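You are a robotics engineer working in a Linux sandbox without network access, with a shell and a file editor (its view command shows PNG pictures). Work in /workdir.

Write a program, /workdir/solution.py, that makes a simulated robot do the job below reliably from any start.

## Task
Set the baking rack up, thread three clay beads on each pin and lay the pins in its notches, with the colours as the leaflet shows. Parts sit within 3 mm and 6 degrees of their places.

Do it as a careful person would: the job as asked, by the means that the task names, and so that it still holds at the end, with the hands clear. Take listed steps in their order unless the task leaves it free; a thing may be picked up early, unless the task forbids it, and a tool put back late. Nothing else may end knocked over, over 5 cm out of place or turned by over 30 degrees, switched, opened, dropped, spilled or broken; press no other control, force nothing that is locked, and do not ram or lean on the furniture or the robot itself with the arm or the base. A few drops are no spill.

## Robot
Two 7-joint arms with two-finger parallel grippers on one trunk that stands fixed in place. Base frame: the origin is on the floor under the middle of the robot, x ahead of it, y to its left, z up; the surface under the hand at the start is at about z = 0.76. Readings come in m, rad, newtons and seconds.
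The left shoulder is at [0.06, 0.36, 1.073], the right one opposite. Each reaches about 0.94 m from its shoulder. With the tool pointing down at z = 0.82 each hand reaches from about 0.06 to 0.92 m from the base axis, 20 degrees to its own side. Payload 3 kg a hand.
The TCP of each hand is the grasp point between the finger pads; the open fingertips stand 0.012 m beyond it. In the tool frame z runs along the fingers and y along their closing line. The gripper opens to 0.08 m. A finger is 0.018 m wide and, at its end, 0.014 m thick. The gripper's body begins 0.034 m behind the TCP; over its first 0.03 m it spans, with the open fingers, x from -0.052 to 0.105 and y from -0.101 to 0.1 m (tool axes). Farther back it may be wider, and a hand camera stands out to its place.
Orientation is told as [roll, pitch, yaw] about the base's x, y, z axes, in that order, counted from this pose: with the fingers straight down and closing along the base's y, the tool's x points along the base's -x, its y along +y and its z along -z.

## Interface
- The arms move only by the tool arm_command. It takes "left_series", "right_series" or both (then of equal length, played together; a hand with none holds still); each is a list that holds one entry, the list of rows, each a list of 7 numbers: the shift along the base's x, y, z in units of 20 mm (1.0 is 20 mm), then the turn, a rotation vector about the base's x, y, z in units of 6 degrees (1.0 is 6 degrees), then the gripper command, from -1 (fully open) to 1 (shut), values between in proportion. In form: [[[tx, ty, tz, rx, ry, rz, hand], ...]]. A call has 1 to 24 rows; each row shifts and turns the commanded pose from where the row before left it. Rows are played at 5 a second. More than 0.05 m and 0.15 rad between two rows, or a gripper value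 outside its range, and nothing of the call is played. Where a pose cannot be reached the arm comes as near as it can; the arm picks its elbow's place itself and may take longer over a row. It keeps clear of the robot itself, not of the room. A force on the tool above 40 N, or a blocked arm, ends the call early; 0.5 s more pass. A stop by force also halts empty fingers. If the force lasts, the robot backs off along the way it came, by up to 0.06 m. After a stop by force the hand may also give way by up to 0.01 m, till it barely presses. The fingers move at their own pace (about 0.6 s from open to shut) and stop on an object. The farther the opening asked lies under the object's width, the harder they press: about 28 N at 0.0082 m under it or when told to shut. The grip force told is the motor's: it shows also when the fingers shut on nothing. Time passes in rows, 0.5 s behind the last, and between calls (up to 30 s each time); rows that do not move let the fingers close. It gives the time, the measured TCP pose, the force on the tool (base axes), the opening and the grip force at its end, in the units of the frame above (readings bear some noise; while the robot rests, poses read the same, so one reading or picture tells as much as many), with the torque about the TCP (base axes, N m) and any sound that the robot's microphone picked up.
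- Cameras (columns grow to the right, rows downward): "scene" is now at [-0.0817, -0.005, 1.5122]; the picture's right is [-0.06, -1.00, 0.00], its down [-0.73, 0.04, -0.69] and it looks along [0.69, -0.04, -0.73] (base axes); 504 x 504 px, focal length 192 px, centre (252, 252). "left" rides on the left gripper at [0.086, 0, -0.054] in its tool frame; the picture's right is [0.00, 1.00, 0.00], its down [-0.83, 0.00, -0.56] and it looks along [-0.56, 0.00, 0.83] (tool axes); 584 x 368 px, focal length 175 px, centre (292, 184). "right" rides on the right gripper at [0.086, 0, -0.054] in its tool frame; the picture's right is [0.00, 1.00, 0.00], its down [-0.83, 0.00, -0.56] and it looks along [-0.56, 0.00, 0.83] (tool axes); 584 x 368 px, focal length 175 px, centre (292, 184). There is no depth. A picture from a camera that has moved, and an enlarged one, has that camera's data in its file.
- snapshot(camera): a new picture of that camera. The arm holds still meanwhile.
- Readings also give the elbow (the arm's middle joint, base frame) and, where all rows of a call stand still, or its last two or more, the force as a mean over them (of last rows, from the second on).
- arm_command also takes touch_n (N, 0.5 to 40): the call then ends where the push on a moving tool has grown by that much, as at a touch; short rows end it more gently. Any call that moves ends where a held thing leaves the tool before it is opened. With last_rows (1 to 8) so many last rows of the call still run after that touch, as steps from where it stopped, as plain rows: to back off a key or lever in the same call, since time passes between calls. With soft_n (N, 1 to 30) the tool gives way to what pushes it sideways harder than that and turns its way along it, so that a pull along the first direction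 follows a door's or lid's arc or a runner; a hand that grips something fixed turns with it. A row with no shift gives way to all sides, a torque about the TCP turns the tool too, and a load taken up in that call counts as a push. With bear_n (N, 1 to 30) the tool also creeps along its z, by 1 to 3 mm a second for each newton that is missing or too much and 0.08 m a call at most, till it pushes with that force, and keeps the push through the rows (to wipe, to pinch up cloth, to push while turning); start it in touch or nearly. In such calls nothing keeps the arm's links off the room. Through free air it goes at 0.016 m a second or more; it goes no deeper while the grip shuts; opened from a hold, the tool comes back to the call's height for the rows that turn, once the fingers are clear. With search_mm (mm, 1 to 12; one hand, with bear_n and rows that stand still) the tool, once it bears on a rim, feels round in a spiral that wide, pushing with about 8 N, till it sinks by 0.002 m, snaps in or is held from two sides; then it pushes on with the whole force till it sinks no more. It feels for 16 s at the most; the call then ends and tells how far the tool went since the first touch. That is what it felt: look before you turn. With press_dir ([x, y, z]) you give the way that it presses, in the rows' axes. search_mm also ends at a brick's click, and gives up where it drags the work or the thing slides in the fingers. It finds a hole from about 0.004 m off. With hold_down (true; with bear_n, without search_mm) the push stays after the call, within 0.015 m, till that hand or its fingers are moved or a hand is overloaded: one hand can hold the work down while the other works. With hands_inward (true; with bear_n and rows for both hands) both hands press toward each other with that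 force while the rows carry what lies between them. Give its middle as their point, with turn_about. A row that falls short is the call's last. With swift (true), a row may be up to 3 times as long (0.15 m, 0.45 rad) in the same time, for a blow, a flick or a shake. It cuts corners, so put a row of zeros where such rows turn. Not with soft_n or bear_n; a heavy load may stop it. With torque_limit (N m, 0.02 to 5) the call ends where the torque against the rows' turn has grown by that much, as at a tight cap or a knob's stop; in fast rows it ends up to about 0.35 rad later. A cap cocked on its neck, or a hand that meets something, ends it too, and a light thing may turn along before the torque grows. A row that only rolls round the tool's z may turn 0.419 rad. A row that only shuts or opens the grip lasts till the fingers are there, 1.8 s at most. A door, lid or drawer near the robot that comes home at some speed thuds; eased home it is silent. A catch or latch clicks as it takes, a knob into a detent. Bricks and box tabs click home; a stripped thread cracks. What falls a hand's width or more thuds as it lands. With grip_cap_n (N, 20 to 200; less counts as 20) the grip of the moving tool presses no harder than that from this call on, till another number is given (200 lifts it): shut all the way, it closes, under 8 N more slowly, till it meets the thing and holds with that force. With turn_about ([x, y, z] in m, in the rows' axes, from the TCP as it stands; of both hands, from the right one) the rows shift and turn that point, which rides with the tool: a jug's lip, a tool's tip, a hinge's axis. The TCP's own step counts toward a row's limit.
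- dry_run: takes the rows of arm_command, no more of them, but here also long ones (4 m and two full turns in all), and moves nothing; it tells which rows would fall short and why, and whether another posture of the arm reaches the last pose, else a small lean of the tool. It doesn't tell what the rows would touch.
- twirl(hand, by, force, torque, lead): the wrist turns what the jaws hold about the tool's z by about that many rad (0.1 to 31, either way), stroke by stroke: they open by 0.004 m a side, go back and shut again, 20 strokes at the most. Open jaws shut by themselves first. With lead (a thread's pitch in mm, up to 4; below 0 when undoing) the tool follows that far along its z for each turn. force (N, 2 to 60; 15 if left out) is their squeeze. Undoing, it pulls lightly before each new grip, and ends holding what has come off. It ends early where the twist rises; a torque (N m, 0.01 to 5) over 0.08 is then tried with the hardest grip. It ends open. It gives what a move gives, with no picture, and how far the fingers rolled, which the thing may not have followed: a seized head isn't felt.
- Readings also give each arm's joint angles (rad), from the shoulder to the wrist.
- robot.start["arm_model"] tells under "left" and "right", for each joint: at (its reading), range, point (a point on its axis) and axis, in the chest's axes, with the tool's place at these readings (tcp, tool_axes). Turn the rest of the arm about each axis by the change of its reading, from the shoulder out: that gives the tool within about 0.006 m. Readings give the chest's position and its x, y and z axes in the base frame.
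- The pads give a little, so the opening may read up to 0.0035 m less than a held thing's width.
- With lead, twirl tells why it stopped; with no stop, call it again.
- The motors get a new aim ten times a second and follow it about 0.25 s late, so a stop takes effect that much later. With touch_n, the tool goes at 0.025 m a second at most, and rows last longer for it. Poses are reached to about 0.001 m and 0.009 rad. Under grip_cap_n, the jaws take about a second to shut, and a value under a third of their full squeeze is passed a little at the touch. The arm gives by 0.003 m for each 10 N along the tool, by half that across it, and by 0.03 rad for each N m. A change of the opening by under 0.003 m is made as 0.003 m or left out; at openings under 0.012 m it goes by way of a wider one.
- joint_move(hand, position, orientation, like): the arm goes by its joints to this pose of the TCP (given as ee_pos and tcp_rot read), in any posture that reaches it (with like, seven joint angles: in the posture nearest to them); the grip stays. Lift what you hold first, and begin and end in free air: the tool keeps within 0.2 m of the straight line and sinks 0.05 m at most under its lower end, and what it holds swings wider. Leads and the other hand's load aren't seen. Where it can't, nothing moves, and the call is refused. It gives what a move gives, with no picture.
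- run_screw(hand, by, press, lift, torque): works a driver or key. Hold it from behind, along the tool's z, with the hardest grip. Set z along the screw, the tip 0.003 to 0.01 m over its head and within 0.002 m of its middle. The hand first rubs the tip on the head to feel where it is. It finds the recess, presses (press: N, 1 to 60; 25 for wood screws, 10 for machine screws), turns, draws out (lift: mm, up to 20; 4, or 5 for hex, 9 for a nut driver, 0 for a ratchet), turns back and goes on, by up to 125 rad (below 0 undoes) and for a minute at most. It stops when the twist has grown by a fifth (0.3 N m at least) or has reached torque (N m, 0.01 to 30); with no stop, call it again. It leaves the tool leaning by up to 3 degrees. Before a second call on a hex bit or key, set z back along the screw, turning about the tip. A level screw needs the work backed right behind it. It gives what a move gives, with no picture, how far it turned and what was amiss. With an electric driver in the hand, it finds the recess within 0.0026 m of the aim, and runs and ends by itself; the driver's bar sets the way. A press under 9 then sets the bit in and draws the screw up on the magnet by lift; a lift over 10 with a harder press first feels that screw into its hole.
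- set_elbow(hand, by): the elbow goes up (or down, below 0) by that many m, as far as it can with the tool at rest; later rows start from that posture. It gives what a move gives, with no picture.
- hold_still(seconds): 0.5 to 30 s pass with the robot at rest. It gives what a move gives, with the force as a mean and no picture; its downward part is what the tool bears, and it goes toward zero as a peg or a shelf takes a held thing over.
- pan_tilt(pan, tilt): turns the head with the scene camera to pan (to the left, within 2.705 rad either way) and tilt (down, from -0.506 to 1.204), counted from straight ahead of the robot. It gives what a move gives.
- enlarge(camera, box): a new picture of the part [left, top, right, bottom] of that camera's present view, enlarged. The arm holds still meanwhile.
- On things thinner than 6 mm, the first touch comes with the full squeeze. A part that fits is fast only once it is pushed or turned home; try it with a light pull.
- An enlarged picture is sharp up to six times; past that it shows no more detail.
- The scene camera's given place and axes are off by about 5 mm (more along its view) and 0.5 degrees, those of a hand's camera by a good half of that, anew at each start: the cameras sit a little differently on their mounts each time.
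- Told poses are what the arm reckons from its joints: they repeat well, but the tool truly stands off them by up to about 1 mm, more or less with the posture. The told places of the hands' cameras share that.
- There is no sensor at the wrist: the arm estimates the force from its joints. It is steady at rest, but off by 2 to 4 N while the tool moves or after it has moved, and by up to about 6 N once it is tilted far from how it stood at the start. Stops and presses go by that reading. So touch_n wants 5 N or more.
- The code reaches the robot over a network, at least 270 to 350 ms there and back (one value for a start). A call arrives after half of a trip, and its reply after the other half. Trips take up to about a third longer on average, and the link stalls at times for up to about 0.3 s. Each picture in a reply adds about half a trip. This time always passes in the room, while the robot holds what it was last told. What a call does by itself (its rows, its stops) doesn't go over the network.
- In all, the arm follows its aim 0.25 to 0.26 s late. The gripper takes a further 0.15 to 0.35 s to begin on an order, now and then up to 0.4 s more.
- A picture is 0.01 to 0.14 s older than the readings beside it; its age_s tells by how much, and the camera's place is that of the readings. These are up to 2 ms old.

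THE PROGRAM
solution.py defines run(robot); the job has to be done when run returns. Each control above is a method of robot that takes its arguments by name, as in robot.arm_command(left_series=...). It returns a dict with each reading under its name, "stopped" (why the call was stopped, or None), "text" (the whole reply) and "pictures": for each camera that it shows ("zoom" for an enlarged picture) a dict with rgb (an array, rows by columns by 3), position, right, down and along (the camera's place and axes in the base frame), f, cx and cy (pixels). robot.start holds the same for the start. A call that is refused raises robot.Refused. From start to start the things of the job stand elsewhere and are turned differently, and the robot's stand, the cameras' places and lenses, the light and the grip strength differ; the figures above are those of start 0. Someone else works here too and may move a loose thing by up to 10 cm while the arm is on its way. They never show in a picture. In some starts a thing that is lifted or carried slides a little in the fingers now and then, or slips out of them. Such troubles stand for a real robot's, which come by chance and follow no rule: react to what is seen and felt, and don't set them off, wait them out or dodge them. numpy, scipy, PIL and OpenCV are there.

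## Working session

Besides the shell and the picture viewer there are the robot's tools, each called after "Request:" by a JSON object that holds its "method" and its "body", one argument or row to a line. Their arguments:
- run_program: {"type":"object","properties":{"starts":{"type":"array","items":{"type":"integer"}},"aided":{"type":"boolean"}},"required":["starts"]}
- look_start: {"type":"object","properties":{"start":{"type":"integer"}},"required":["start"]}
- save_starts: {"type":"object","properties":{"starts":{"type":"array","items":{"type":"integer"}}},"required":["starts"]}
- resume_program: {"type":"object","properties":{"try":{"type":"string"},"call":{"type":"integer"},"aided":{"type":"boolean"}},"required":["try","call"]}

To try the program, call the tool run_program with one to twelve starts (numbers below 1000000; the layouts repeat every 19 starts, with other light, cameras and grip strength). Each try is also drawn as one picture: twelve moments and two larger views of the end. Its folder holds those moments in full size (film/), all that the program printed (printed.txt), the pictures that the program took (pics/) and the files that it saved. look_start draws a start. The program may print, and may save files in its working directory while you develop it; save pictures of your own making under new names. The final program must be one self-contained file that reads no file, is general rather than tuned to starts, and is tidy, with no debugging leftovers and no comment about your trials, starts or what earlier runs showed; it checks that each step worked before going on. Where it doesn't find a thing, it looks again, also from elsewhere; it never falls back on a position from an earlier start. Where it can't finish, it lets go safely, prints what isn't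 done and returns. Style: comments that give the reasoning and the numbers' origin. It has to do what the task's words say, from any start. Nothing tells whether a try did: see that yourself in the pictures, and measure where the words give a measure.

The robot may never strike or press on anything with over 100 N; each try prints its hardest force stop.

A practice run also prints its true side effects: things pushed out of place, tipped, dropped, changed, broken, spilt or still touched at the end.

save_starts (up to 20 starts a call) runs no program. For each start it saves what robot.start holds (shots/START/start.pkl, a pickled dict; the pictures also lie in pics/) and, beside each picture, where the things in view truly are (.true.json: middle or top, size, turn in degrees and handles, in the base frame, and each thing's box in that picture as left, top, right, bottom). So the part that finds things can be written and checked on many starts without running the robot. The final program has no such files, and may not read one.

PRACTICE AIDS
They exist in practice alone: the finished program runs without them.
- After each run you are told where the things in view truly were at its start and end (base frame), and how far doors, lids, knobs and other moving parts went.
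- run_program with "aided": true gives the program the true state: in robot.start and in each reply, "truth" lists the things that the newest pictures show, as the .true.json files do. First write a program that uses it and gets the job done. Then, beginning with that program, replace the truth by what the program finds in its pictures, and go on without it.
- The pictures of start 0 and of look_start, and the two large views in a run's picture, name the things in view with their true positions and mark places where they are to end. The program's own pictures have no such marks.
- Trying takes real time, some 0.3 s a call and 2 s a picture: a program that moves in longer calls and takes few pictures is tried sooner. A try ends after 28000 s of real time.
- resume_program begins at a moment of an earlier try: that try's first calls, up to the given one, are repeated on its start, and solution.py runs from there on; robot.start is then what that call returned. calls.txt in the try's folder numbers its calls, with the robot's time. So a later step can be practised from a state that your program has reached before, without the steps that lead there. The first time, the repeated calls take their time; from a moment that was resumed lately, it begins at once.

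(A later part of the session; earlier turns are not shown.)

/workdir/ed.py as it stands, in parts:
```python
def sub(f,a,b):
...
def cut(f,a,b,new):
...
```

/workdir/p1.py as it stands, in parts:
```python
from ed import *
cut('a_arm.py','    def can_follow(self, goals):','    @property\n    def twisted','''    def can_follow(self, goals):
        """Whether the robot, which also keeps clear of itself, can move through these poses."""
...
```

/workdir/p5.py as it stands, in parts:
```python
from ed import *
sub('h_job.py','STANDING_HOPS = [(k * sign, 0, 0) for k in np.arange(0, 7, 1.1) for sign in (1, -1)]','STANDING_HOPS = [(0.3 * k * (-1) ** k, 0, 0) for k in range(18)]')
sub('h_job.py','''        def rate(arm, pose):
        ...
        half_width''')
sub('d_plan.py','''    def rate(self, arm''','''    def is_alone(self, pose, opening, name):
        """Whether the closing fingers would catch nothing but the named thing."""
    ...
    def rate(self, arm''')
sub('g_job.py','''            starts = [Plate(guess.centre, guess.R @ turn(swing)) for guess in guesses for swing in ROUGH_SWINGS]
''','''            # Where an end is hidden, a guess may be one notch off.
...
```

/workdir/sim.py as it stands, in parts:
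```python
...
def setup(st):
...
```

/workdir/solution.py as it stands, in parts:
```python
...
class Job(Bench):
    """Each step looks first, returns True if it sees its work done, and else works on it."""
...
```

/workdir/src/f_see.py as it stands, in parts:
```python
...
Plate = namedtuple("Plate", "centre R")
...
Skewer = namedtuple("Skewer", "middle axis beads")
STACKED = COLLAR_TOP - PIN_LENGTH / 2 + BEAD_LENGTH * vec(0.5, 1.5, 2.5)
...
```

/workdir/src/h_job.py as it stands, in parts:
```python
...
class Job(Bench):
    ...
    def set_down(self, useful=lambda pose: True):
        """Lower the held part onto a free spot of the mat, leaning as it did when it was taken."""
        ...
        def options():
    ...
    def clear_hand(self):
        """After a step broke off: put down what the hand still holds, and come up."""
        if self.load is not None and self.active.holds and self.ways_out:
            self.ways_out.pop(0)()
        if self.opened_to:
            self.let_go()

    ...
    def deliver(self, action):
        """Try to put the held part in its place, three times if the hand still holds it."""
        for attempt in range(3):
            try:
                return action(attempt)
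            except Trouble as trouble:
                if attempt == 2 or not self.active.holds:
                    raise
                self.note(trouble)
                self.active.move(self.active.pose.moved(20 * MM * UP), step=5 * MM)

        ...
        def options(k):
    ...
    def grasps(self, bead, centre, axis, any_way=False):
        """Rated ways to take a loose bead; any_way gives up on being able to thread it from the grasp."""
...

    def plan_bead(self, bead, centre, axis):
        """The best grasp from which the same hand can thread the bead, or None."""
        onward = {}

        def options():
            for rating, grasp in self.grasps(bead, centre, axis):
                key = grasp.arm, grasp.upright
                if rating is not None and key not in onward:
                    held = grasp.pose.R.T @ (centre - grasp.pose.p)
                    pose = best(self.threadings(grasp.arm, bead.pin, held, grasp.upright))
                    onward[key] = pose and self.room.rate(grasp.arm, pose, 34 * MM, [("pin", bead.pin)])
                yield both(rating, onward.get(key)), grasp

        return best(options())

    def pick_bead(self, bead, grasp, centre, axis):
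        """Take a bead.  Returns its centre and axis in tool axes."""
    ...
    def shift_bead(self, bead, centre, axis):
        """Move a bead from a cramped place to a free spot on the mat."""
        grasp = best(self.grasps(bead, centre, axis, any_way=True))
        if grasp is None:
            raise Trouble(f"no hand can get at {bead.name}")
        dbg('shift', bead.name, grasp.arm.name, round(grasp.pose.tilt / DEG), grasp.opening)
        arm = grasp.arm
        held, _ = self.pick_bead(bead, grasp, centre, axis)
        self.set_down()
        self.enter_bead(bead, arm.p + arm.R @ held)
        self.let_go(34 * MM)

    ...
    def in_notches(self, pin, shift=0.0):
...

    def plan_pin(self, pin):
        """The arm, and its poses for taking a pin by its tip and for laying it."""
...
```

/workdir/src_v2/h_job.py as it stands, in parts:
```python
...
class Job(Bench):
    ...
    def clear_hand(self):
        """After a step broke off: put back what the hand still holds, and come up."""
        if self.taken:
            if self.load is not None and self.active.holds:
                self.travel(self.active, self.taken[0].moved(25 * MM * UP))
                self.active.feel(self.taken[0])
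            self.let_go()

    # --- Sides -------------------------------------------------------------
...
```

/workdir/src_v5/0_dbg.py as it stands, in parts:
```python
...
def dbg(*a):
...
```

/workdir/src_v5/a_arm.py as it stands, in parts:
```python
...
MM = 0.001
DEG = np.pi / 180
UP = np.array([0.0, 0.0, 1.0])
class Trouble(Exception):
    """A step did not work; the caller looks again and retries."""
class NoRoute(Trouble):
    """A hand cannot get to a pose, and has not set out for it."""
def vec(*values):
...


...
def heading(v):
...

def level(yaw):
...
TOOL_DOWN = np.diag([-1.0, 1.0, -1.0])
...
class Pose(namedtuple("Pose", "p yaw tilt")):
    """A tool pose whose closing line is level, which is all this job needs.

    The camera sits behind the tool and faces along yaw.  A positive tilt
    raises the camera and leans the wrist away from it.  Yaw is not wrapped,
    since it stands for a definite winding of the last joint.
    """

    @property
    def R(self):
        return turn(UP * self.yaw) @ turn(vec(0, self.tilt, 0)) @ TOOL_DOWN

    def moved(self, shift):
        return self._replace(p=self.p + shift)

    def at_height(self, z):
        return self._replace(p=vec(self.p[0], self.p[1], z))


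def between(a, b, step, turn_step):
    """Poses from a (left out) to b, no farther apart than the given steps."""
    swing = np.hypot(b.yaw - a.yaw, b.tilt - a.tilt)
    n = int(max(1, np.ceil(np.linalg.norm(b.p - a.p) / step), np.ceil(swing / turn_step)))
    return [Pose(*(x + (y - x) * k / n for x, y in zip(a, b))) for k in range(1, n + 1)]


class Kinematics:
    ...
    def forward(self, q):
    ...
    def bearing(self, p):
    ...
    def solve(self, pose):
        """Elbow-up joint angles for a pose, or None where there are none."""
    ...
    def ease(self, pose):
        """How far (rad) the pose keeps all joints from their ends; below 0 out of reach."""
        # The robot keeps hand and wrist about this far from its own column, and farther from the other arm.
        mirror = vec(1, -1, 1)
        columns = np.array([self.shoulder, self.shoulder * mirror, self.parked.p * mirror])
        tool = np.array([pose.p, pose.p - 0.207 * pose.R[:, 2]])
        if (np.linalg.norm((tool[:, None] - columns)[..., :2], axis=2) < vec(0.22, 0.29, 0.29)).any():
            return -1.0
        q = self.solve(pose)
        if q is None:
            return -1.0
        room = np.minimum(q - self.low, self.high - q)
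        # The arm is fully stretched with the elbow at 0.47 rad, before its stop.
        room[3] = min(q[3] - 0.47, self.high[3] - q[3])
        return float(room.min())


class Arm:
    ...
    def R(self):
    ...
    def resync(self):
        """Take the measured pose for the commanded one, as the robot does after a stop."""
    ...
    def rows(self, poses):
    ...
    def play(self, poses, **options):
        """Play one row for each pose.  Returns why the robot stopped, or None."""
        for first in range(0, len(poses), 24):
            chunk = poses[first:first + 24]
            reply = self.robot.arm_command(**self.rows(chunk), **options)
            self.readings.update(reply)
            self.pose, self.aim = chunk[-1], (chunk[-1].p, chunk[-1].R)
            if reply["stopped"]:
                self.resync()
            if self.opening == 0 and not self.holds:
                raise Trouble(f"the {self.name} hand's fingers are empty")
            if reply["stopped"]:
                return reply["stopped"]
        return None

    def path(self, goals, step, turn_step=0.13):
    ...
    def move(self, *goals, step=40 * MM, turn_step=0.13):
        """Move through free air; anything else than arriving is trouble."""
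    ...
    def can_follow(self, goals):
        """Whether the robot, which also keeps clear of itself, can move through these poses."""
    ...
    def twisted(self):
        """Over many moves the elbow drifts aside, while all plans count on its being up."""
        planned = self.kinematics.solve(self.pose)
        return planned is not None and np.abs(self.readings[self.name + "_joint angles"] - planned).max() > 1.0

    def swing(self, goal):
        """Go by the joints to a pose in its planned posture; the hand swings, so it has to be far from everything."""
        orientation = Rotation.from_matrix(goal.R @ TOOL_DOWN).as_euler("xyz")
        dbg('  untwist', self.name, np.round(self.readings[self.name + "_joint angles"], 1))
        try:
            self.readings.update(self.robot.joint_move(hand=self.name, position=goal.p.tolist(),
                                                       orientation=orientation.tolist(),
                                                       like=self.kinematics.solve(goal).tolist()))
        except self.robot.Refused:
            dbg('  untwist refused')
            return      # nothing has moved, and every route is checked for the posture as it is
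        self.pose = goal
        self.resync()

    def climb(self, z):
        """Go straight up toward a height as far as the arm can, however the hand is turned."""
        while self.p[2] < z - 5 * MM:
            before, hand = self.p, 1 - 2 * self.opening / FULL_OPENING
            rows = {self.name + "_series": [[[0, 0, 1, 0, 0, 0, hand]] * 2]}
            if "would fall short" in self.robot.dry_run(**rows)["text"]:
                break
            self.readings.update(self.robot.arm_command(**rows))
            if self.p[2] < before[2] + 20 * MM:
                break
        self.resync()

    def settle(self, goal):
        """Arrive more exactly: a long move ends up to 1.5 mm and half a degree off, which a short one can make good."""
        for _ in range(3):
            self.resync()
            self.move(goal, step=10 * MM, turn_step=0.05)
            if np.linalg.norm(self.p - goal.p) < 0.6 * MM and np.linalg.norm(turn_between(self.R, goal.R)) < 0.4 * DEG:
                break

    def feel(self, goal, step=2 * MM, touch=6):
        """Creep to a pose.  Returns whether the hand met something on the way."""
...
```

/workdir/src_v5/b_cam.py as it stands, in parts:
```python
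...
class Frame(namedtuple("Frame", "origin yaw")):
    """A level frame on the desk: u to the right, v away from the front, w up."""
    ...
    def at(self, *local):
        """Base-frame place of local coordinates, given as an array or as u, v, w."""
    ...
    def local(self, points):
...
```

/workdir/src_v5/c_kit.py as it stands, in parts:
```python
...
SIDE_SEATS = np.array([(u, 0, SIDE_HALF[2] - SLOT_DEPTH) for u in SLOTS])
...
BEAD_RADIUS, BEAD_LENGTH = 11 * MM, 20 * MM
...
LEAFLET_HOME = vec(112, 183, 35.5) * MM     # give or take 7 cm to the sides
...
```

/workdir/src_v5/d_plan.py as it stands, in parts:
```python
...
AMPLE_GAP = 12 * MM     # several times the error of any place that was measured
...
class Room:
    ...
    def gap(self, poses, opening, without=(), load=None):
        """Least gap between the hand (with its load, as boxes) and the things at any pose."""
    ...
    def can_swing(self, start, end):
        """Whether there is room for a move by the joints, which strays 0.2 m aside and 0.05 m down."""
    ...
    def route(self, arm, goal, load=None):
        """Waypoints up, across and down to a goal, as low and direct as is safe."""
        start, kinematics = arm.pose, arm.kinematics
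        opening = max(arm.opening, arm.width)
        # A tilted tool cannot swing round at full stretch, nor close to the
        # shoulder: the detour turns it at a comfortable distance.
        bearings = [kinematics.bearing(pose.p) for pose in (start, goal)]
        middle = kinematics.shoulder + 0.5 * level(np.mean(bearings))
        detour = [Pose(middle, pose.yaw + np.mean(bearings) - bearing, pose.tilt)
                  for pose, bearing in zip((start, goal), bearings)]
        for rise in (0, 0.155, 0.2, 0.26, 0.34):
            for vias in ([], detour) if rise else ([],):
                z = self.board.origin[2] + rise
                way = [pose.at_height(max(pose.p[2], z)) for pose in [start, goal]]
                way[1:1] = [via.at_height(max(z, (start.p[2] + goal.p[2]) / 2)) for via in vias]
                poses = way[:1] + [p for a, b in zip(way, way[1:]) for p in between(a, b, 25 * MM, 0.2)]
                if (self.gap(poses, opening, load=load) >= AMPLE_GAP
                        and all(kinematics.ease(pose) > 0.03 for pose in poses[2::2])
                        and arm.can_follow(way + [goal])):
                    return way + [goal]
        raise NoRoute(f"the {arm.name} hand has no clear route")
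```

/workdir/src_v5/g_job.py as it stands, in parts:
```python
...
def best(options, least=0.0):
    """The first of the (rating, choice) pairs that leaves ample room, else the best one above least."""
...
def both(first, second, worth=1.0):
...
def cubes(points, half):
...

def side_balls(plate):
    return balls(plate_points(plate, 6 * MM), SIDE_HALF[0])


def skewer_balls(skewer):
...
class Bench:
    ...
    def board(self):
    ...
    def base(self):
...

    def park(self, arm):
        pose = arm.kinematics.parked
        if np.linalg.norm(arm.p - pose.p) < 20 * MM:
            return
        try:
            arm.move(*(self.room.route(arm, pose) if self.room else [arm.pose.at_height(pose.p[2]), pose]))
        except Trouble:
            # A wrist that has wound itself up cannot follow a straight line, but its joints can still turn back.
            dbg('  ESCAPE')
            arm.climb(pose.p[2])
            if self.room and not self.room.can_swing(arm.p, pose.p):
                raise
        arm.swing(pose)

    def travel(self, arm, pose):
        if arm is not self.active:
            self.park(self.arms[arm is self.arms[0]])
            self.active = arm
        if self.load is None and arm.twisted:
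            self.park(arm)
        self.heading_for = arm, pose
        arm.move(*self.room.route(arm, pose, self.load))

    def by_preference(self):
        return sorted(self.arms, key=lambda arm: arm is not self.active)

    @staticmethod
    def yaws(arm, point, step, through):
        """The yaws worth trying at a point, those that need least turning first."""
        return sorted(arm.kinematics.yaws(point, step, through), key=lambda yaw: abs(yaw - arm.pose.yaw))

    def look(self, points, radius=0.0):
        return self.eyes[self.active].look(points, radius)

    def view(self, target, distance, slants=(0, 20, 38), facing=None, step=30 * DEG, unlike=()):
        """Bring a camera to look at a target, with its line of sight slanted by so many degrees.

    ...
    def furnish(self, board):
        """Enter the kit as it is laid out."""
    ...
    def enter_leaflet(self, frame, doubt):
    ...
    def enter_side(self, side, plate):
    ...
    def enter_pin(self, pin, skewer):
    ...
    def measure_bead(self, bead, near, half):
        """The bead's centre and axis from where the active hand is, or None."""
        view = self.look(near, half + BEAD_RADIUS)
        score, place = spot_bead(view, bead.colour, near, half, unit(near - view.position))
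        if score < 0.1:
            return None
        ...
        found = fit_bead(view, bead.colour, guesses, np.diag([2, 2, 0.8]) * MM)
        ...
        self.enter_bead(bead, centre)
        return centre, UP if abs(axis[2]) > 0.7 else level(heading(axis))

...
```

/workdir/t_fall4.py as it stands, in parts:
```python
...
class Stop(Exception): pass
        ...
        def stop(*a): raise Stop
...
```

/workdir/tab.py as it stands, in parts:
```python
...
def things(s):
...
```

Request:
{"method": "resume_program", "body": {
  "try": "037_start206",
  "call": 434,
  "aided": true
}}

```text
start 206: the program ran to its end; ended at 846 s after 8 calls; force stops 0; side effects: bead pin2 is still touched; picture: runs/043_start206/film.png
truly, at the start (base frame, m): notched rack side middle [0.884, 0.198, 0.797], turned -135.0 degrees; notched rack side middle [0.856, 0.17, 0.797], turned -135.0 degrees; bead pin middle [0.757, 0.163, 0.835], turned -135.0 degrees; clay bead middle [0.659, 0.185, 0.779], turned 115.0 degrees; clay bead middle [0.587, -0.011, 0.779], turned 37.0 degrees; clay bead middle [0.542, -0.037, 0.779], turned 60.0 degrees; bead pin middle [0.803, 0.117, 0.835], turned -135.0 degrees; clay bead middle [0.631, 0.052, 0.779], turned 36.0 degrees; clay bead middle [0.419, -0.141, 0.77], turned 58.0 degrees; clay bead middle [0.586, 0.097, 0.779], turned 122.0 degrees; bead pin middle [0.849, 0.071, 0.835], turned -135.0 degrees; clay bead middle [0.514, -0.135, 0.779], turned -5.0 degrees; clay bead middle [0.541, -0.32, 0.77], turned 120.0 degrees; clay bead middle [0.613, 0.152, 0.779], turned -22.0 degrees; bead board middle [0.693, 0.028, 0.775], turned -135.0 degrees; baking rack base middle [0.721, 0.0, 0.776], turned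 -135.0 degrees
truly, at the end (base frame, m): notched rack side middle [0.749, 0.027, 0.797], turned -135.0 degrees; notched rack side middle [0.694, -0.027, 0.797], turned -135.0 degrees; clay bead middle [0.131, 0.625, 1.096], turned -12.0 degrees; clay bead middle [0.135, 0.639, 1.11], turned 110.0 degrees; clay bead middle [0.138, 0.652, 1.125], turned 109.0 degrees; bead pin middle [0.802, 0.116, 0.835], turned -135.0 degrees; clay bead middle [0.802, 0.116, 0.833], turned 131.0 degrees; clay bead middle [0.802, 0.116, 0.853], turned 168.0 degrees; bead pin middle [0.135, 0.64, 1.113], turned -38.0 degrees
eased [0.567 0.162 1.044] [ 0.49 -0.62 -0.99] [-1.3  -0.26  1.45  2.22 -2.12 -0.29  1.67] 0.0042 834.7
    []
park refused it found no way there; nothing moved
eased [0.621 0.202 1.062] [ 0.9  -0.5  -1.16] [-1.31 -0.29  1.47  2.2  -2.17  0.    1.56] 0.0042 837.1
    []
park refused it found no way there; nothing moved
eased [0.666 0.242 1.102] [ 1.21 -0.3  -1.17] [-1.43 -0.62  1.47  2.13 -2.06  0.05  1.49] 0.0042 839.5
    []
park refused it found no way there; nothing moved
eased [0.695 0.33  1.191] [ 1.57 -0.1  -0.86] [-1.51 -0.9   1.38  2.13 -1.4   0.3   0.86] 0.0042 841.9
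    []
park [0.145 0.678 1.152] [ 0.   -0.    1.31] [-1.27 -0.74 -0.03  2.53 -0.02  1.35  0.02] 0.0042 846.2
```

```bash
cd /workdir; cp -r src src_v6; cat ed.py; cat > t_pins.py <<'E'
from sim import *
for st in (0,3,4,7,8,1,10,2,5,9):
    j=setup(st); out=[]
    for side in range(2): j.enter_side(side,Plate(j.base.at(SIDE_SEATS[side]),j.base.R))
    for p in range(3): j.enter_pin(p,j.pins[p]._replace(beads=STACKED))
    for b in j.beads: j.room.things.pop(b)
    for a in j.arms: a.pose=a.kinematics.parked; a.can_follow=lambda g:True
    for p in range(3):
        arm,take,put=j.plan_pin(p); K=arm.kinematics; j.active=arm
        sk=j.pins[p]; j.room.things.pop(('pin',p)); load=cubes((skewer_balls(sk)[:,:3]-take.p)@take.R,BEAD_RADIUS)
        arm.pose=take.moved(40*MM*UP); arm.opening=0; arm.readings[arm.name+'_gripper_width']=.004
        way=j.room.route(arm,put.moved(35*MM*UP),load); qs=[K.solve(x) for x in arm.path(way,.02,.1)]
        q=np.array([x for x in qs if x is not None])
        out.append('%s t%d y%d q6 %.2f e %.2f/%.2f | n%d minq6 %.2f'%(arm.name[0],round(take.tilt/DEG),round((take.yaw-K.bearing(take.p))/DEG),K.solve(take)[5],K.ease(take),K.ease(put),len(way),q[:,5].min()))
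        arm.pose=put; j.enter_pin(p,Skewer(j.in_notches(p),j.base.R[:,0],STACKED))
    print(st,'   '.join(out))
E
python3 t_pins.py
```

```text
def sub(f,a,b):
    f='src/'+f; s=open(f).read(); assert s.count(a)==1,(f,a,s.count(a)); open(f,'w').write(s.replace(a,b))
def cut(f,a,b,new):
    f='src/'+f; s=open(f).read(); i=s.index(a); j=s.index(b,i) if b else len(s); open(f,'w').write(s[:i]+new+s[j:])
0 l t-45 y-38 q6 0.49 e 0.98/0.79 | n3 minq6 0.52   l t-45 y-115 q6 1.71 e 0.33/0.91 | n3 minq6 0.90   l t-45 y-118 q6 1.56 e 0.81/1.01 | n3 minq6 0.82
3 l t-45 y65 q6 1.07 e 0.35/0.58 | n5 minq6 0.50   l t-45 y-87 q6 1.35 e 0.42/0.76 | n3 minq6 1.06   l t-45 y-104 q6 1.52 e 0.54/0.88 | n3 minq6 0.93
4 l t-45 y12 q6 0.09 e 0.67/0.55 | n3 minq6 0.09   l t-45 y-95 q6 1.40 e 0.61/0.75 | n3 minq6 1.04   l t-45 y-112 q6 1.53 e 0.74/0.87 | n3 minq6 0.90
7 r t-45 y-53 q6 0.79 e 0.39/0.85 | n3 minq6 0.32   r t-45 y-73 q6 1.11 e 0.23/0.72 | n3 minq6 0.28   r t-45 y-62 q6 0.90 e 0.23/0.58 | n3 minq6 0.23
8 l t-45 y53 q6 0.79 e 0.39/0.58 | n5 minq6 0.42   l t-45 y-98 q6 1.54 e 0.29/0.76 | n3 minq6 1.04   l t-45 y-116 q6 1.66 e 0.48/0.88 | n3 minq6 0.90
1 r t-45 y-54 q6 0.79 e 0.38/0.91 | n3 minq6 0.83   r t-45 y-57 q6 0.79 e 0.22/1.00 | n3 minq6 0.78   r t-45 y-30 q6 0.35 e 0.20/1.08 | n3 minq6 0.36
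10 l t-45 y-15 q6 0.17 e 0.63/0.41 | n3 minq6 0.11   l t-45 y-73 q6 0.89 e 0.82/0.69 | n3 minq6 0.69   l t-45 y-71 q6 0.85 e 0.61/0.80 | n3 minq6 0.63
2 l t-45 y-31 q6 0.41 e 0.58/0.86 | n3 minq6 0.36   l t-45 y-108 q6 1.20 e 0.75/0.73 | n3 minq6 0.67   l t-45 y-111 q6 1.18 e 0.58/0.62 | n3 minq6 0.65
5 l t-45 y-38 q6 0.50 e 0.48/0.65 | n3 minq6 0.47   l t-45 y-117 q6 1.24 e 0.72/0.54 | n3 minq6 0.64   l t-45 y-121 q6 1.23 e 0.57/0.42 | n3 minq6 0.65
9 l t-45 y-33 q6 0.40 e 0.91/1.07 | n3 minq6 0.39   l t-45 y-110 q6 1.31 e 1.16/1.01 | n3 minq6 0.74   l t-45 y-112 q6 1.27 e 0.96/0.87 | n3 minq6 0.69
```

```bash
cd /workdir; cat > e1.py <<'E'
from ed import *
sub('a_arm.py','''        room[3] = min(q[3] - 0.47, self.high[3] - q[3])
''','''        room[3] = min(q[3] - 0.47, self.high[3] - q[3])
        # A wrist that is stretched straight may flip over, so that counts nearly like an end.
        room[5] = min(room[5], 0.1 + 0.6 * max(q[5], 0))
''')
sub('a_arm.py','''def between(a, b, step, turn_step):''','''# A tool pose that is turned anyhow.
FreePose = namedtuple("FreePose", "p R")


def between(a, b, step, turn_step):''')
sub('a_arm.py','''    @property
    def width(self):''','''    @property
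    def joints(self):
        return np.array(self.readings[self.name + "_joint angles"])

    @property
    def width(self):''')
sub('a_arm.py','''            if reply["stopped"]:
                self.resync()
            if self.opening == 0 and not self.holds:
                raise Trouble(f"the {self.name} hand's fingers are empty")
''','''            # A row that falls short ends the call too, though that is not told as a stop.
            short = "out of reach" in reply["text"]
            if reply["stopped"] or short:
                self.resync()
            if self.opening == 0 and not self.holds:
                raise Trouble(f"the {self.name} hand's fingers are empty")
            if short:
                raise Trouble(f"the {self.name} arm is at the end of its reach")
''')
sub('a_arm.py','''np.abs(self.readings[self.name + "_joint angles"] - planned).max() > 1.0''','''np.abs(self.joints - planned).max() > 1.0''')
cut('a_arm.py','    def swing(self, goal):','    def settle(self, goal):','''    def swing(self, goal):
        """Go by the joints to a pose in its planned posture, which takes much room.  Returns whether it went."""
        orientation = Rotation.from_matrix(goal.R @ TOOL_DOWN).as_euler("xyz")
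        dbg('  untwist', self.name, np.round(self.joints, 1))
        try:
            self.readings.update(self.robot.joint_move(hand=self.name, position=goal.p.tolist(),
                                                       orientation=orientation.tolist(),
                                                       like=self.kinematics.solve(goal).tolist()))
        except self.robot.Refused:
            dbg('  untwist refused')
            return False
        self.pose = goal
        self.resync()
        return True

    def rising(self, height):
        """Poses that lead slowly straight up, however the hand is turned."""
        return [FreePose(self.p + z * UP, self.R) for z in np.arange(5 * MM, height + 1 * MM, 5 * MM)]

    def unwinding(self):
        """Poses that take each joint up to half a radian toward the parked posture, and the tool no lower."""
        kinematics, poses = self.kinematics, []
        way = kinematics.solve(kinematics.parked) - self.joints
        p0, R0, _, _ = kinematics.forward(self.joints)
        for share in np.linspace(0.05, 1, 20):
            p, R, _, _ = kinematics.forward(self.joints + share * way * min(0.5 / np.abs(way).max(), 1))
            poses.append(FreePose(self.p + np.maximum(p - p0, vec(-1, -1, 0)), R @ R0.T @ self.R))
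        return poses

    def venture(self, poses):
        """Go through poses as far as the arm can."""
        self.readings.update(self.robot.arm_command(**self.rows(poses)))
        self.resync()

''')
cut('d_plan.py','        detour = [Pose(middle','        raise NoRoute(f"the {arm.name} hand has no clear route")','''        detours = [[Pose(middle, pose.yaw + np.mean(bearings) - bearing, share * pose.tilt)
                    for pose, bearing in zip((start, goal), bearings)] for share in (0, 1)]
        # A way that is harder on the joints than its two ends is kept for last.
        wanted, awkward = min(kinematics.ease(start), kinematics.ease(goal), 0.3) - 0.03, []
        for rise in (0, 0.155, 0.2, 0.26, 0.34):
            for vias in [[]] + detours * (rise > 0):
                z = self.board.origin[2] + rise
                way = [pose.at_height(max(pose.p[2], z)) for pose in [start, goal]]
                way[1:1] = [via.at_height(max(z, (start.p[2] + goal.p[2]) / 2)) for via in vias]
                poses = way[:1] + [p for a, b in zip(way, way[1:]) for p in between(a, b, 25 * MM, 0.2)]
                if self.gap(poses, opening, load=load) < AMPLE_GAP:
                    continue
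                ease = min(map(kinematics.ease, poses[2::2]), default=1.0)
                if ease < max(wanted, 0.03):
                    awkward.append((ease, way + [goal]))
                elif arm.can_follow(way + [goal]):
                    return way + [goal]
        for ease, way in sorted(awkward, key=lambda pair: -round(pair[0], 1)):
            if ease > 0.03 and arm.can_follow(way):
                return way
''')
sub('d_plan.py','''        # shoulder: the detour turns it at a comfortable distance.''','''        # shoulder: the detours turn it at a comfortable distance, upright or as it is.''')
cut('g_job.py','    def park(self, arm):','    def by_preference(self):','''    def park(self, arm):
        pose = arm.kinematics.parked
        if np.linalg.norm(arm.p - pose.p) < 20 * MM:
            return
        if self.room is None:
            return arm.move(arm.pose.at_height(pose.p[2]), pose)
        try:
            arm.move(*self.room.route(arm, pose, self.load))
        except Trouble:
            return self.unwind(arm)
        arm.swing(pose)

    def unwind(self, arm):
        """Park an arm that has wound itself up: it cannot follow a straight line, but its joints can turn back."""
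        pose = arm.kinematics.parked
        for _ in range(12):
            dbg('  ESCAPE', arm.p.round(3), arm.joints.round(1))
            # The robot refuses a move by the joints until they are well off their ends.
            if self.room.can_swing(arm.p, pose.p) and arm.swing(pose):
                return
            poses = arm.unwinding()
            is_free = self.room.gap(poses, max(arm.opening, arm.width), load=self.load) >= AMPLE_GAP
            arm.venture(poses if is_free else arm.rising(60 * MM))
        raise Trouble(f"the {arm.name} arm does not come free")

    def travel(self, arm, pose):
        if arm is not self.active:
            self.park(self.arms[arm is self.arms[0]])
            self.active = arm
        # A part is carried that far from the desk only once something has gone wrong.
        if arm.twisted and (self.load is None or self.room.mishaps):
            self.park(arm)
        self.heading_for = arm, pose
        arm.move(*self.room.route(arm, pose, self.load))

''')
sub('h_job.py','''        if self.load is not None and self.active.holds and self.ways_out:
            self.ways_out.pop(0)()
''','''        if self.load is not None and self.active.holds:
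            # The ways take turns until one works, so that the fingers never open in mid-air.
            self.ways_out.append(self.ways_out.pop(0))
            self.ways_out[-1]()
''')
sub('h_job.py','''self.active.move(self.active.pose.moved(20 * MM * UP), step=5 * MM)''','''self.active.venture(self.active.rising(20 * MM))''')
sub('h_job.py','''    def plan_bead(self, bead, centre, axis):
        """The best grasp from which the same hand can thread the bead, or None."""''','''    def plan_bead(self, bead, centre, axis, least=0.0):
        """The best grasp from which the same hand can thread the bead, or None."""''')
sub('h_job.py','''                yield both(rating, onward.get(key)), grasp

        return best(options())''','''                yield both(rating, onward.get(key)), grasp

        return best(options(), least)''')
sub('h_job.py','''        """Move a bead from a cramped place to a free spot on the mat."""''','''        """Move a bead to a free spot on the mat, and turn it so that it can be threaded from there."""''')
sub('h_job.py','''        held, _ = self.pick_bead(bead, grasp, centre, axis)
        self.set_down()
''','''        held, hole = self.pick_bead(bead, grasp, centre, axis)

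        def useful(pose):
            # The plan has to leave room for the bead's rolling a little.
            return 1.0 if self.plan_bead(bead, pose.p + pose.R @ held, at_rest(pose.R @ hole), least=1.3) else 0.5

        self.set_down(useful)
''')
sub('g_job.py','''        return centre, UP if abs(axis[2]) > 0.7 else level(heading(axis))''','''        return centre, at_rest(axis)''')
sub('g_job.py','''def side_balls(plate):''','''def at_rest(axis):
    """A loose bead either stands or lies."""
    return UP if abs(axis[2]) > 0.7 else level(heading(axis))


def side_balls(plate):''')
E
python3 e1.py && python3 t_pins.py
cat > t_lie.py <<'E'
from sim import *
rng=np.random.default_rng(0)
for st in map(int,sys.argv[1:]):
    j=setup(st); out=[]
    j.enter_leaflet(Frame(j.board.at(LEAFLET_HOME),j.board.yaw),0)
    for side in range(2): j.enter_side(side,Plate(j.base.at(SIDE_SEATS[side]),j.base.R))
    for a in j.arms: a.pose=a.kinematics.parked; a.can_follow=lambda g:True
    class Done(Exception): pass
    def travel(arm,pose): raise Done(pose)
    j.travel=travel
    for n in range(9):
        b=j.beads[n%len(j.beads)]; b.pin=n//3
        for p in range(3): j.enter_pin(p,j.pins[p]._replace(beads=STACKED[:int(np.clip(n-3*p,0,3))]))
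        c=b.centre+1.1*MM*UP; ax=level(rng.uniform(0,np.pi)); t0=time.time()
        g=j.plan_bead(b,c,ax)
        if g: out.append('ok'); continue
        g=best(j.grasps(b,c,ax,True))
        if not g: out.append('NOGRASP'); continue
        j.active=g.arm; g.arm.pose=g.pose; held=g.pose.R.T@(c-g.pose.p); hole=g.pose.R.T@ax
        keep=j.room.things.pop(b); j.load=cubes(held,BEAD_RADIUS); j.taken_at=g.pose; j.opened_to=g.opening
        useful=lambda pose: 1.0 if j.plan_bead(b,pose.p+pose.R@held,at_rest(pose.R@hole),least=1.3) else .5
        try: j.set_down(useful)
        except Done as d:
            pose=d.args[0].moved(-30*MM*UP); out.append('shift %s %s %s %.0fs'%(g.arm.name[0],(j.board.local(pose.p)[:2]/MM).round(),'good' if useful(pose)==1 else 'weak' if j.plan_bead(b,pose.p+pose.R@held,at_rest(pose.R@hole)) else 'BAD',time.time()-t0))
        j.room.things[b]=keep; j.load=None
    print(st,out,flush=True)
E
(timeout 500 python3 t_lie.py 0 3 4 7 8 > v/l1.txt &  timeout 500 python3 t_lie.py 1 10 2 5 9 > v/l2.txt; wait); cat v/l1.txt v/l2.txt
```

```text
0 l t-45 y-38 q6 0.49 e 0.40/0.74 | n3 minq6 0.52   l t-45 y-115 q6 1.71 e 0.33/0.71 | n3 minq6 0.90   l t-45 y-118 q6 1.56 e 0.81/0.68 | n3 minq6 0.82
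3 l t-45 y65 q6 1.07 e 0.35/0.58 | n5 minq6 0.80   l t-45 y-87 q6 1.35 e 0.42/0.72 | n3 minq6 1.06   l t-45 y-104 q6 1.52 e 0.54/0.69 | n3 minq6 0.93
4 l t-45 y-48 q6 0.68 e 0.51/0.55 | n3 minq6 0.72   l t-45 y-95 q6 1.40 e 0.61/0.75 | n3 minq6 1.04   l t-45 y-112 q6 1.53 e 0.74/0.75 | n3 minq6 0.90
7 r t-35 y-53 q6 0.81 e 0.58/0.44 | n3 minq6 0.45   l t-45 y71 q6 1.06 e 0.20/0.44 | n5 minq6 0.70   l t-45 y-110 q6 1.67 e 0.31/0.72 | n3 minq6 1.01
8 l t-45 y53 q6 0.79 e 0.39/0.58 | n5 minq6 0.72   l t-45 y-98 q6 1.54 e 0.29/0.75 | n3 minq6 1.04   l t-45 y-116 q6 1.66 e 0.48/0.72 | n3 minq6 0.90
1 r t-45 y-54 q6 0.79 e 0.38/0.59 | n3 minq6 0.83   r t-45 y-57 q6 0.79 e 0.22/0.56 | n3 minq6 0.78   r t-45 y-30 q6 0.35 e 0.20/0.54 | n3 minq6 0.36
10 l t-45 y-60 q6 0.75 e 0.55/0.41 | n3 minq6 0.66   l t-45 y-73 q6 0.89 e 0.64/0.69 | n3 minq6 0.69   l t-45 y-71 q6 0.85 e 0.61/0.80 | n3 minq6 0.63
2 l t-45 y-46 q6 0.58 e 0.45/0.71 | n5 minq6 0.44   l t-45 y-108 q6 1.20 e 0.75/0.70 | n3 minq6 0.67   l t-45 y-111 q6 1.18 e 0.58/0.62 | n3 minq6 0.65
5 l t-45 y-38 q6 0.50 e 0.40/0.65 | n5 minq6 0.34   l t-45 y-117 q6 1.24 e 0.72/0.54 | n3 minq6 0.64   l t-45 y-121 q6 1.23 e 0.57/0.42 | n5 minq6 0.70
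9 l t-45 y-48 q6 0.59 e 0.46/0.73 | n3 minq6 0.61   l t-45 y-110 q6 1.31 e 0.89/0.70 | n3 minq6 0.74   l t-45 y-112 q6 1.27 e 0.86/0.69 | n3 minq6 0.69
0 ['ok', 'shift r [108. -49.] good 3s', 'ok', 'ok', 'ok', 'ok', 'shift r [ 89. -49.] good 1s', 'shift r [108.  43.] good 3s', 'ok']
3 ['shift l [108. -12.] good 5s', 'ok', 'ok', 'ok', 'shift l [89.  6.] good 2s', 'ok', 'shift l [93. -6.] good 1s', 'ok', 'ok']
4 ['ok', 'ok', 'ok', 'ok', 'ok', 'ok', 'ok', 'ok', 'shift r [  -7. -105.] good 2s']
7 ['ok', 'ok', 'ok', 'ok', 'ok', 'ok', 'ok', 'ok', 'ok']
8 ['ok', 'ok', 'ok', 'ok', 'ok', 'ok', 'ok', 'ok', 'ok']
1 ['shift l [108.  43.] good 3s', 'ok', 'ok', 'ok', 'ok', 'ok', 'ok', 'ok', 'ok']
10 ['ok', 'ok', 'ok', 'ok', 'ok', 'ok', 'ok', 'shift r [ 89. -31.] good 3s', 'shift r [108.  43.] good 2s']
2 ['shift l [110.   9.] good 17s', 'ok', 'ok', 'ok', 'ok', 'ok', 'shift l [85. 38.] good 7s', 'ok', 'ok']
5 ['ok', 'shift l [89.  6.] good 16s', 'shift l [108.  43.] good 8s', 'ok', 'ok', 'ok', 'ok', 'ok', 'ok']
9 ['ok', 'shift r [127. -86.] good 3s', 'ok', 'ok', 'ok', 'ok', 'ok', 'ok', 'shift r [127. -86.] good 2s']
```

```bash
cd /workdir; python3 - <<'E'
from ed import *
sub('g_job.py','''        if self.room is None:
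            return arm.move(arm.pose.at_height(pose.p[2]), pose)
        try:
            arm.move(*self.room.route(arm, pose, self.load))
        except Trouble:
            return self.unwind(arm)
''','''        try:
            arm.move(*(self.room.route(arm, pose, self.load) if self.room else [arm.pose.at_height(pose.p[2]), pose]))
        except Trouble:
            if self.room is None:
                raise
            return self.unwind(arm)
''')
E
cat > x_res.py <<'E'

Eye = lambda arm: None
def run(robot):
    job = Job(robot); arm = job.active = job.arms[0]; arm.opening = 0
    job.furnish(Frame(vec(.722, 0, .783), -135 * DEG))
    job.enter_leaflet(Frame(job.board.at(LEAFLET_HOME), job.board.yaw), 0)
    if arm.width < .01:
        job.room.things.pop(('pin', 0))
        job.load = cubes((arm.p + np.linspace(0, 1, 20)[:, None] * vec(-.016, .013, -.118) - arm.p) @ arm.R, BEAD_RADIUS)
    else: job.load = cubes(np.zeros(3), BEAD_RADIUS)
    arm.venture(arm.rising(20 * MM))
    job.park(arm)
    print('\n'.join(_log), arm.p, arm.joints, arm.width, arm.readings['time_s'])
E
cat src/[0a-h]_*.py x_res.py > solution.py
```

```text
(no output)
```

Request:
{"method": "resume_program", "body": {
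  "try": "037_start206",
  "call": 434,
  "aided": true
}}

```text
start 206: the program ran to its end; ended at 854 s after 14 calls; force stops 0; side effects: bead pin2 is still touched; picture: runs/044_start206/film.png
truly, at the start (base frame, m): notched rack side middle [0.884, 0.198, 0.797], turned -135.0 degrees; notched rack side middle [0.856, 0.17, 0.797], turned -135.0 degrees; bead pin middle [0.757, 0.163, 0.835], turned -135.0 degrees; clay bead middle [0.659, 0.185, 0.779], turned 115.0 degrees; clay bead middle [0.587, -0.011, 0.779], turned 37.0 degrees; clay bead middle [0.542, -0.037, 0.779], turned 60.0 degrees; bead pin middle [0.803, 0.117, 0.835], turned -135.0 degrees; clay bead middle [0.631, 0.052, 0.779], turned 36.0 degrees; clay bead middle [0.419, -0.141, 0.77], turned 58.0 degrees; clay bead middle [0.586, 0.097, 0.779], turned 122.0 degrees; bead pin middle [0.849, 0.071, 0.835], turned -135.0 degrees; clay bead middle [0.514, -0.135, 0.779], turned -5.0 degrees; clay bead middle [0.541, -0.32, 0.77], turned 120.0 degrees; clay bead middle [0.613, 0.152, 0.779], turned -22.0 degrees; bead board middle [0.693, 0.028, 0.775], turned -135.0 degrees; baking rack base middle [0.721, 0.0, 0.776], turned -135.0 degrees
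truly, at the end (base frame, m): notched rack side middle [0.749, 0.027, 0.797], turned -135.0 degrees; notched rack side middle [0.694, -0.027, 0.797], turned -135.0 degrees; clay bead middle [0.132, 0.629, 1.093], turned -20.0 degrees; clay bead middle [0.136, 0.642, 1.108], turned 105.0 degrees; clay bead middle [0.139, 0.654, 1.123], turned 116.0 degrees; bead pin middle [0.802, 0.116, 0.835], turned -135.0 degrees; clay bead middle [0.802, 0.116, 0.833], turned 131.0 degrees; clay bead middle [0.802, 0.116, 0.853], turned 168.0 degrees; bead pin middle [0.135, 0.643, 1.111], turned -39.0 degrees
  ESCAPE [0.505 0.135 1.045] [-1.2 -0.2  1.4  2.2 -2.2 -0.6  2.1]
  untwist left [-1.2 -0.2  1.4  2.2 -2.2 -0.6  2.1]
  untwist refused
  ESCAPE [0.634 0.33  1.118] [-1.4 -0.4  1.2  2.2 -1.8 -0.2  1.7]
  untwist left [-1.4 -0.4  1.2  2.2 -1.8 -0.2  1.7]
  untwist refused
  ESCAPE [0.59  0.58  1.218] [-0.8 -0.3  0.4  2.3 -1.5  0.5  1.3]
  untwist left [-0.8 -0.3  0.4  2.3 -1.5  0.5  1.3] [0.1451 0.6789 1.1532] [-1.272 -0.737 -0.028  2.525 -0.021  1.351  0.023] 0.0042 853.4
```

Request:
{"method": "resume_program", "body": {
  "try": "034_start98",
  "call": 166,
  "aided": true
}}

```text
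start 98: the program ran to its end; ended at 279 s after 5 calls; force stops 0; side effects: bead purple is still touched; picture: runs/045_start98/film.png
truly, at the start (base frame, m): notched rack side middle [0.884, 0.198, 0.797], turned -135.0 degrees; notched rack side middle [0.856, 0.17, 0.797], turned -135.0 degrees; bead pin middle [0.757, 0.163, 0.835], turned -135.0 degrees; clay bead middle [0.797, 0.171, 0.779], turned 51.0 degrees; clay bead middle [0.622, 0.05, 0.779], turned 28.0 degrees; bead pin middle [0.803, 0.117, 0.835], turned -135.0 degrees; clay bead middle [0.487, -0.237, 0.77], turned -97.0 degrees; clay bead middle [0.405, -0.013, 0.77], turned 55.0 degrees; clay bead middle [0.535, -0.073, 0.779], turned -9.0 degrees; bead pin middle [0.849, 0.071, 0.835], turned -135.0 degrees; clay bead middle [0.71, 0.129, 0.779], turned 24.0 degrees; clay bead middle [0.518, 0.101, 0.77], turned -168.0 degrees; clay bead middle [0.541, 0.036, 0.779], turned -5.0 degrees; baking rack base middle [0.721, 0.0, 0.776], turned -135.0 degrees; bead board middle [0.693, 0.028, 0.775], turned -135.0 degrees; bead rack leaflet middle [0.867, -0.204, 0.893], turned -132.0 degrees
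truly, at the end (base frame, m): notched rack side middle [0.749, 0.027, 0.797], turned -135.0 degrees; notched rack side middle [0.694, -0.027, 0.797], turned -135.0 degrees; bead pin middle [0.757, 0.163, 0.835], turned -135.0 degrees; clay bead middle [0.146, 0.681, 1.147], turned 82.0 degrees; clay bead middle [0.622, 0.05, 0.779], turned 28.0 degrees; bead pin middle [0.803, 0.117, 0.835], turned -135.0 degrees; clay bead middle [0.405, -0.013, 0.77], turned 55.0 degrees; bead pin middle [0.849, 0.071, 0.835], turned -135.0 degrees; clay bead middle [0.71, 0.129, 0.779], turned 24.0 degrees; clay bead middle [0.518, 0.101, 0.77], turned -168.0 degrees; clay bead middle [0.541, 0.036, 0.779], turned -5.0 degrees
  untwist left [ 0.2 -1.4 -0.8  2.4 -0.9  1.9  0.9] [0.145  0.6786 1.1527] [-1.274 -0.738 -0.028  2.527 -0.019  1.351  0.021] 0.021 278.8
```

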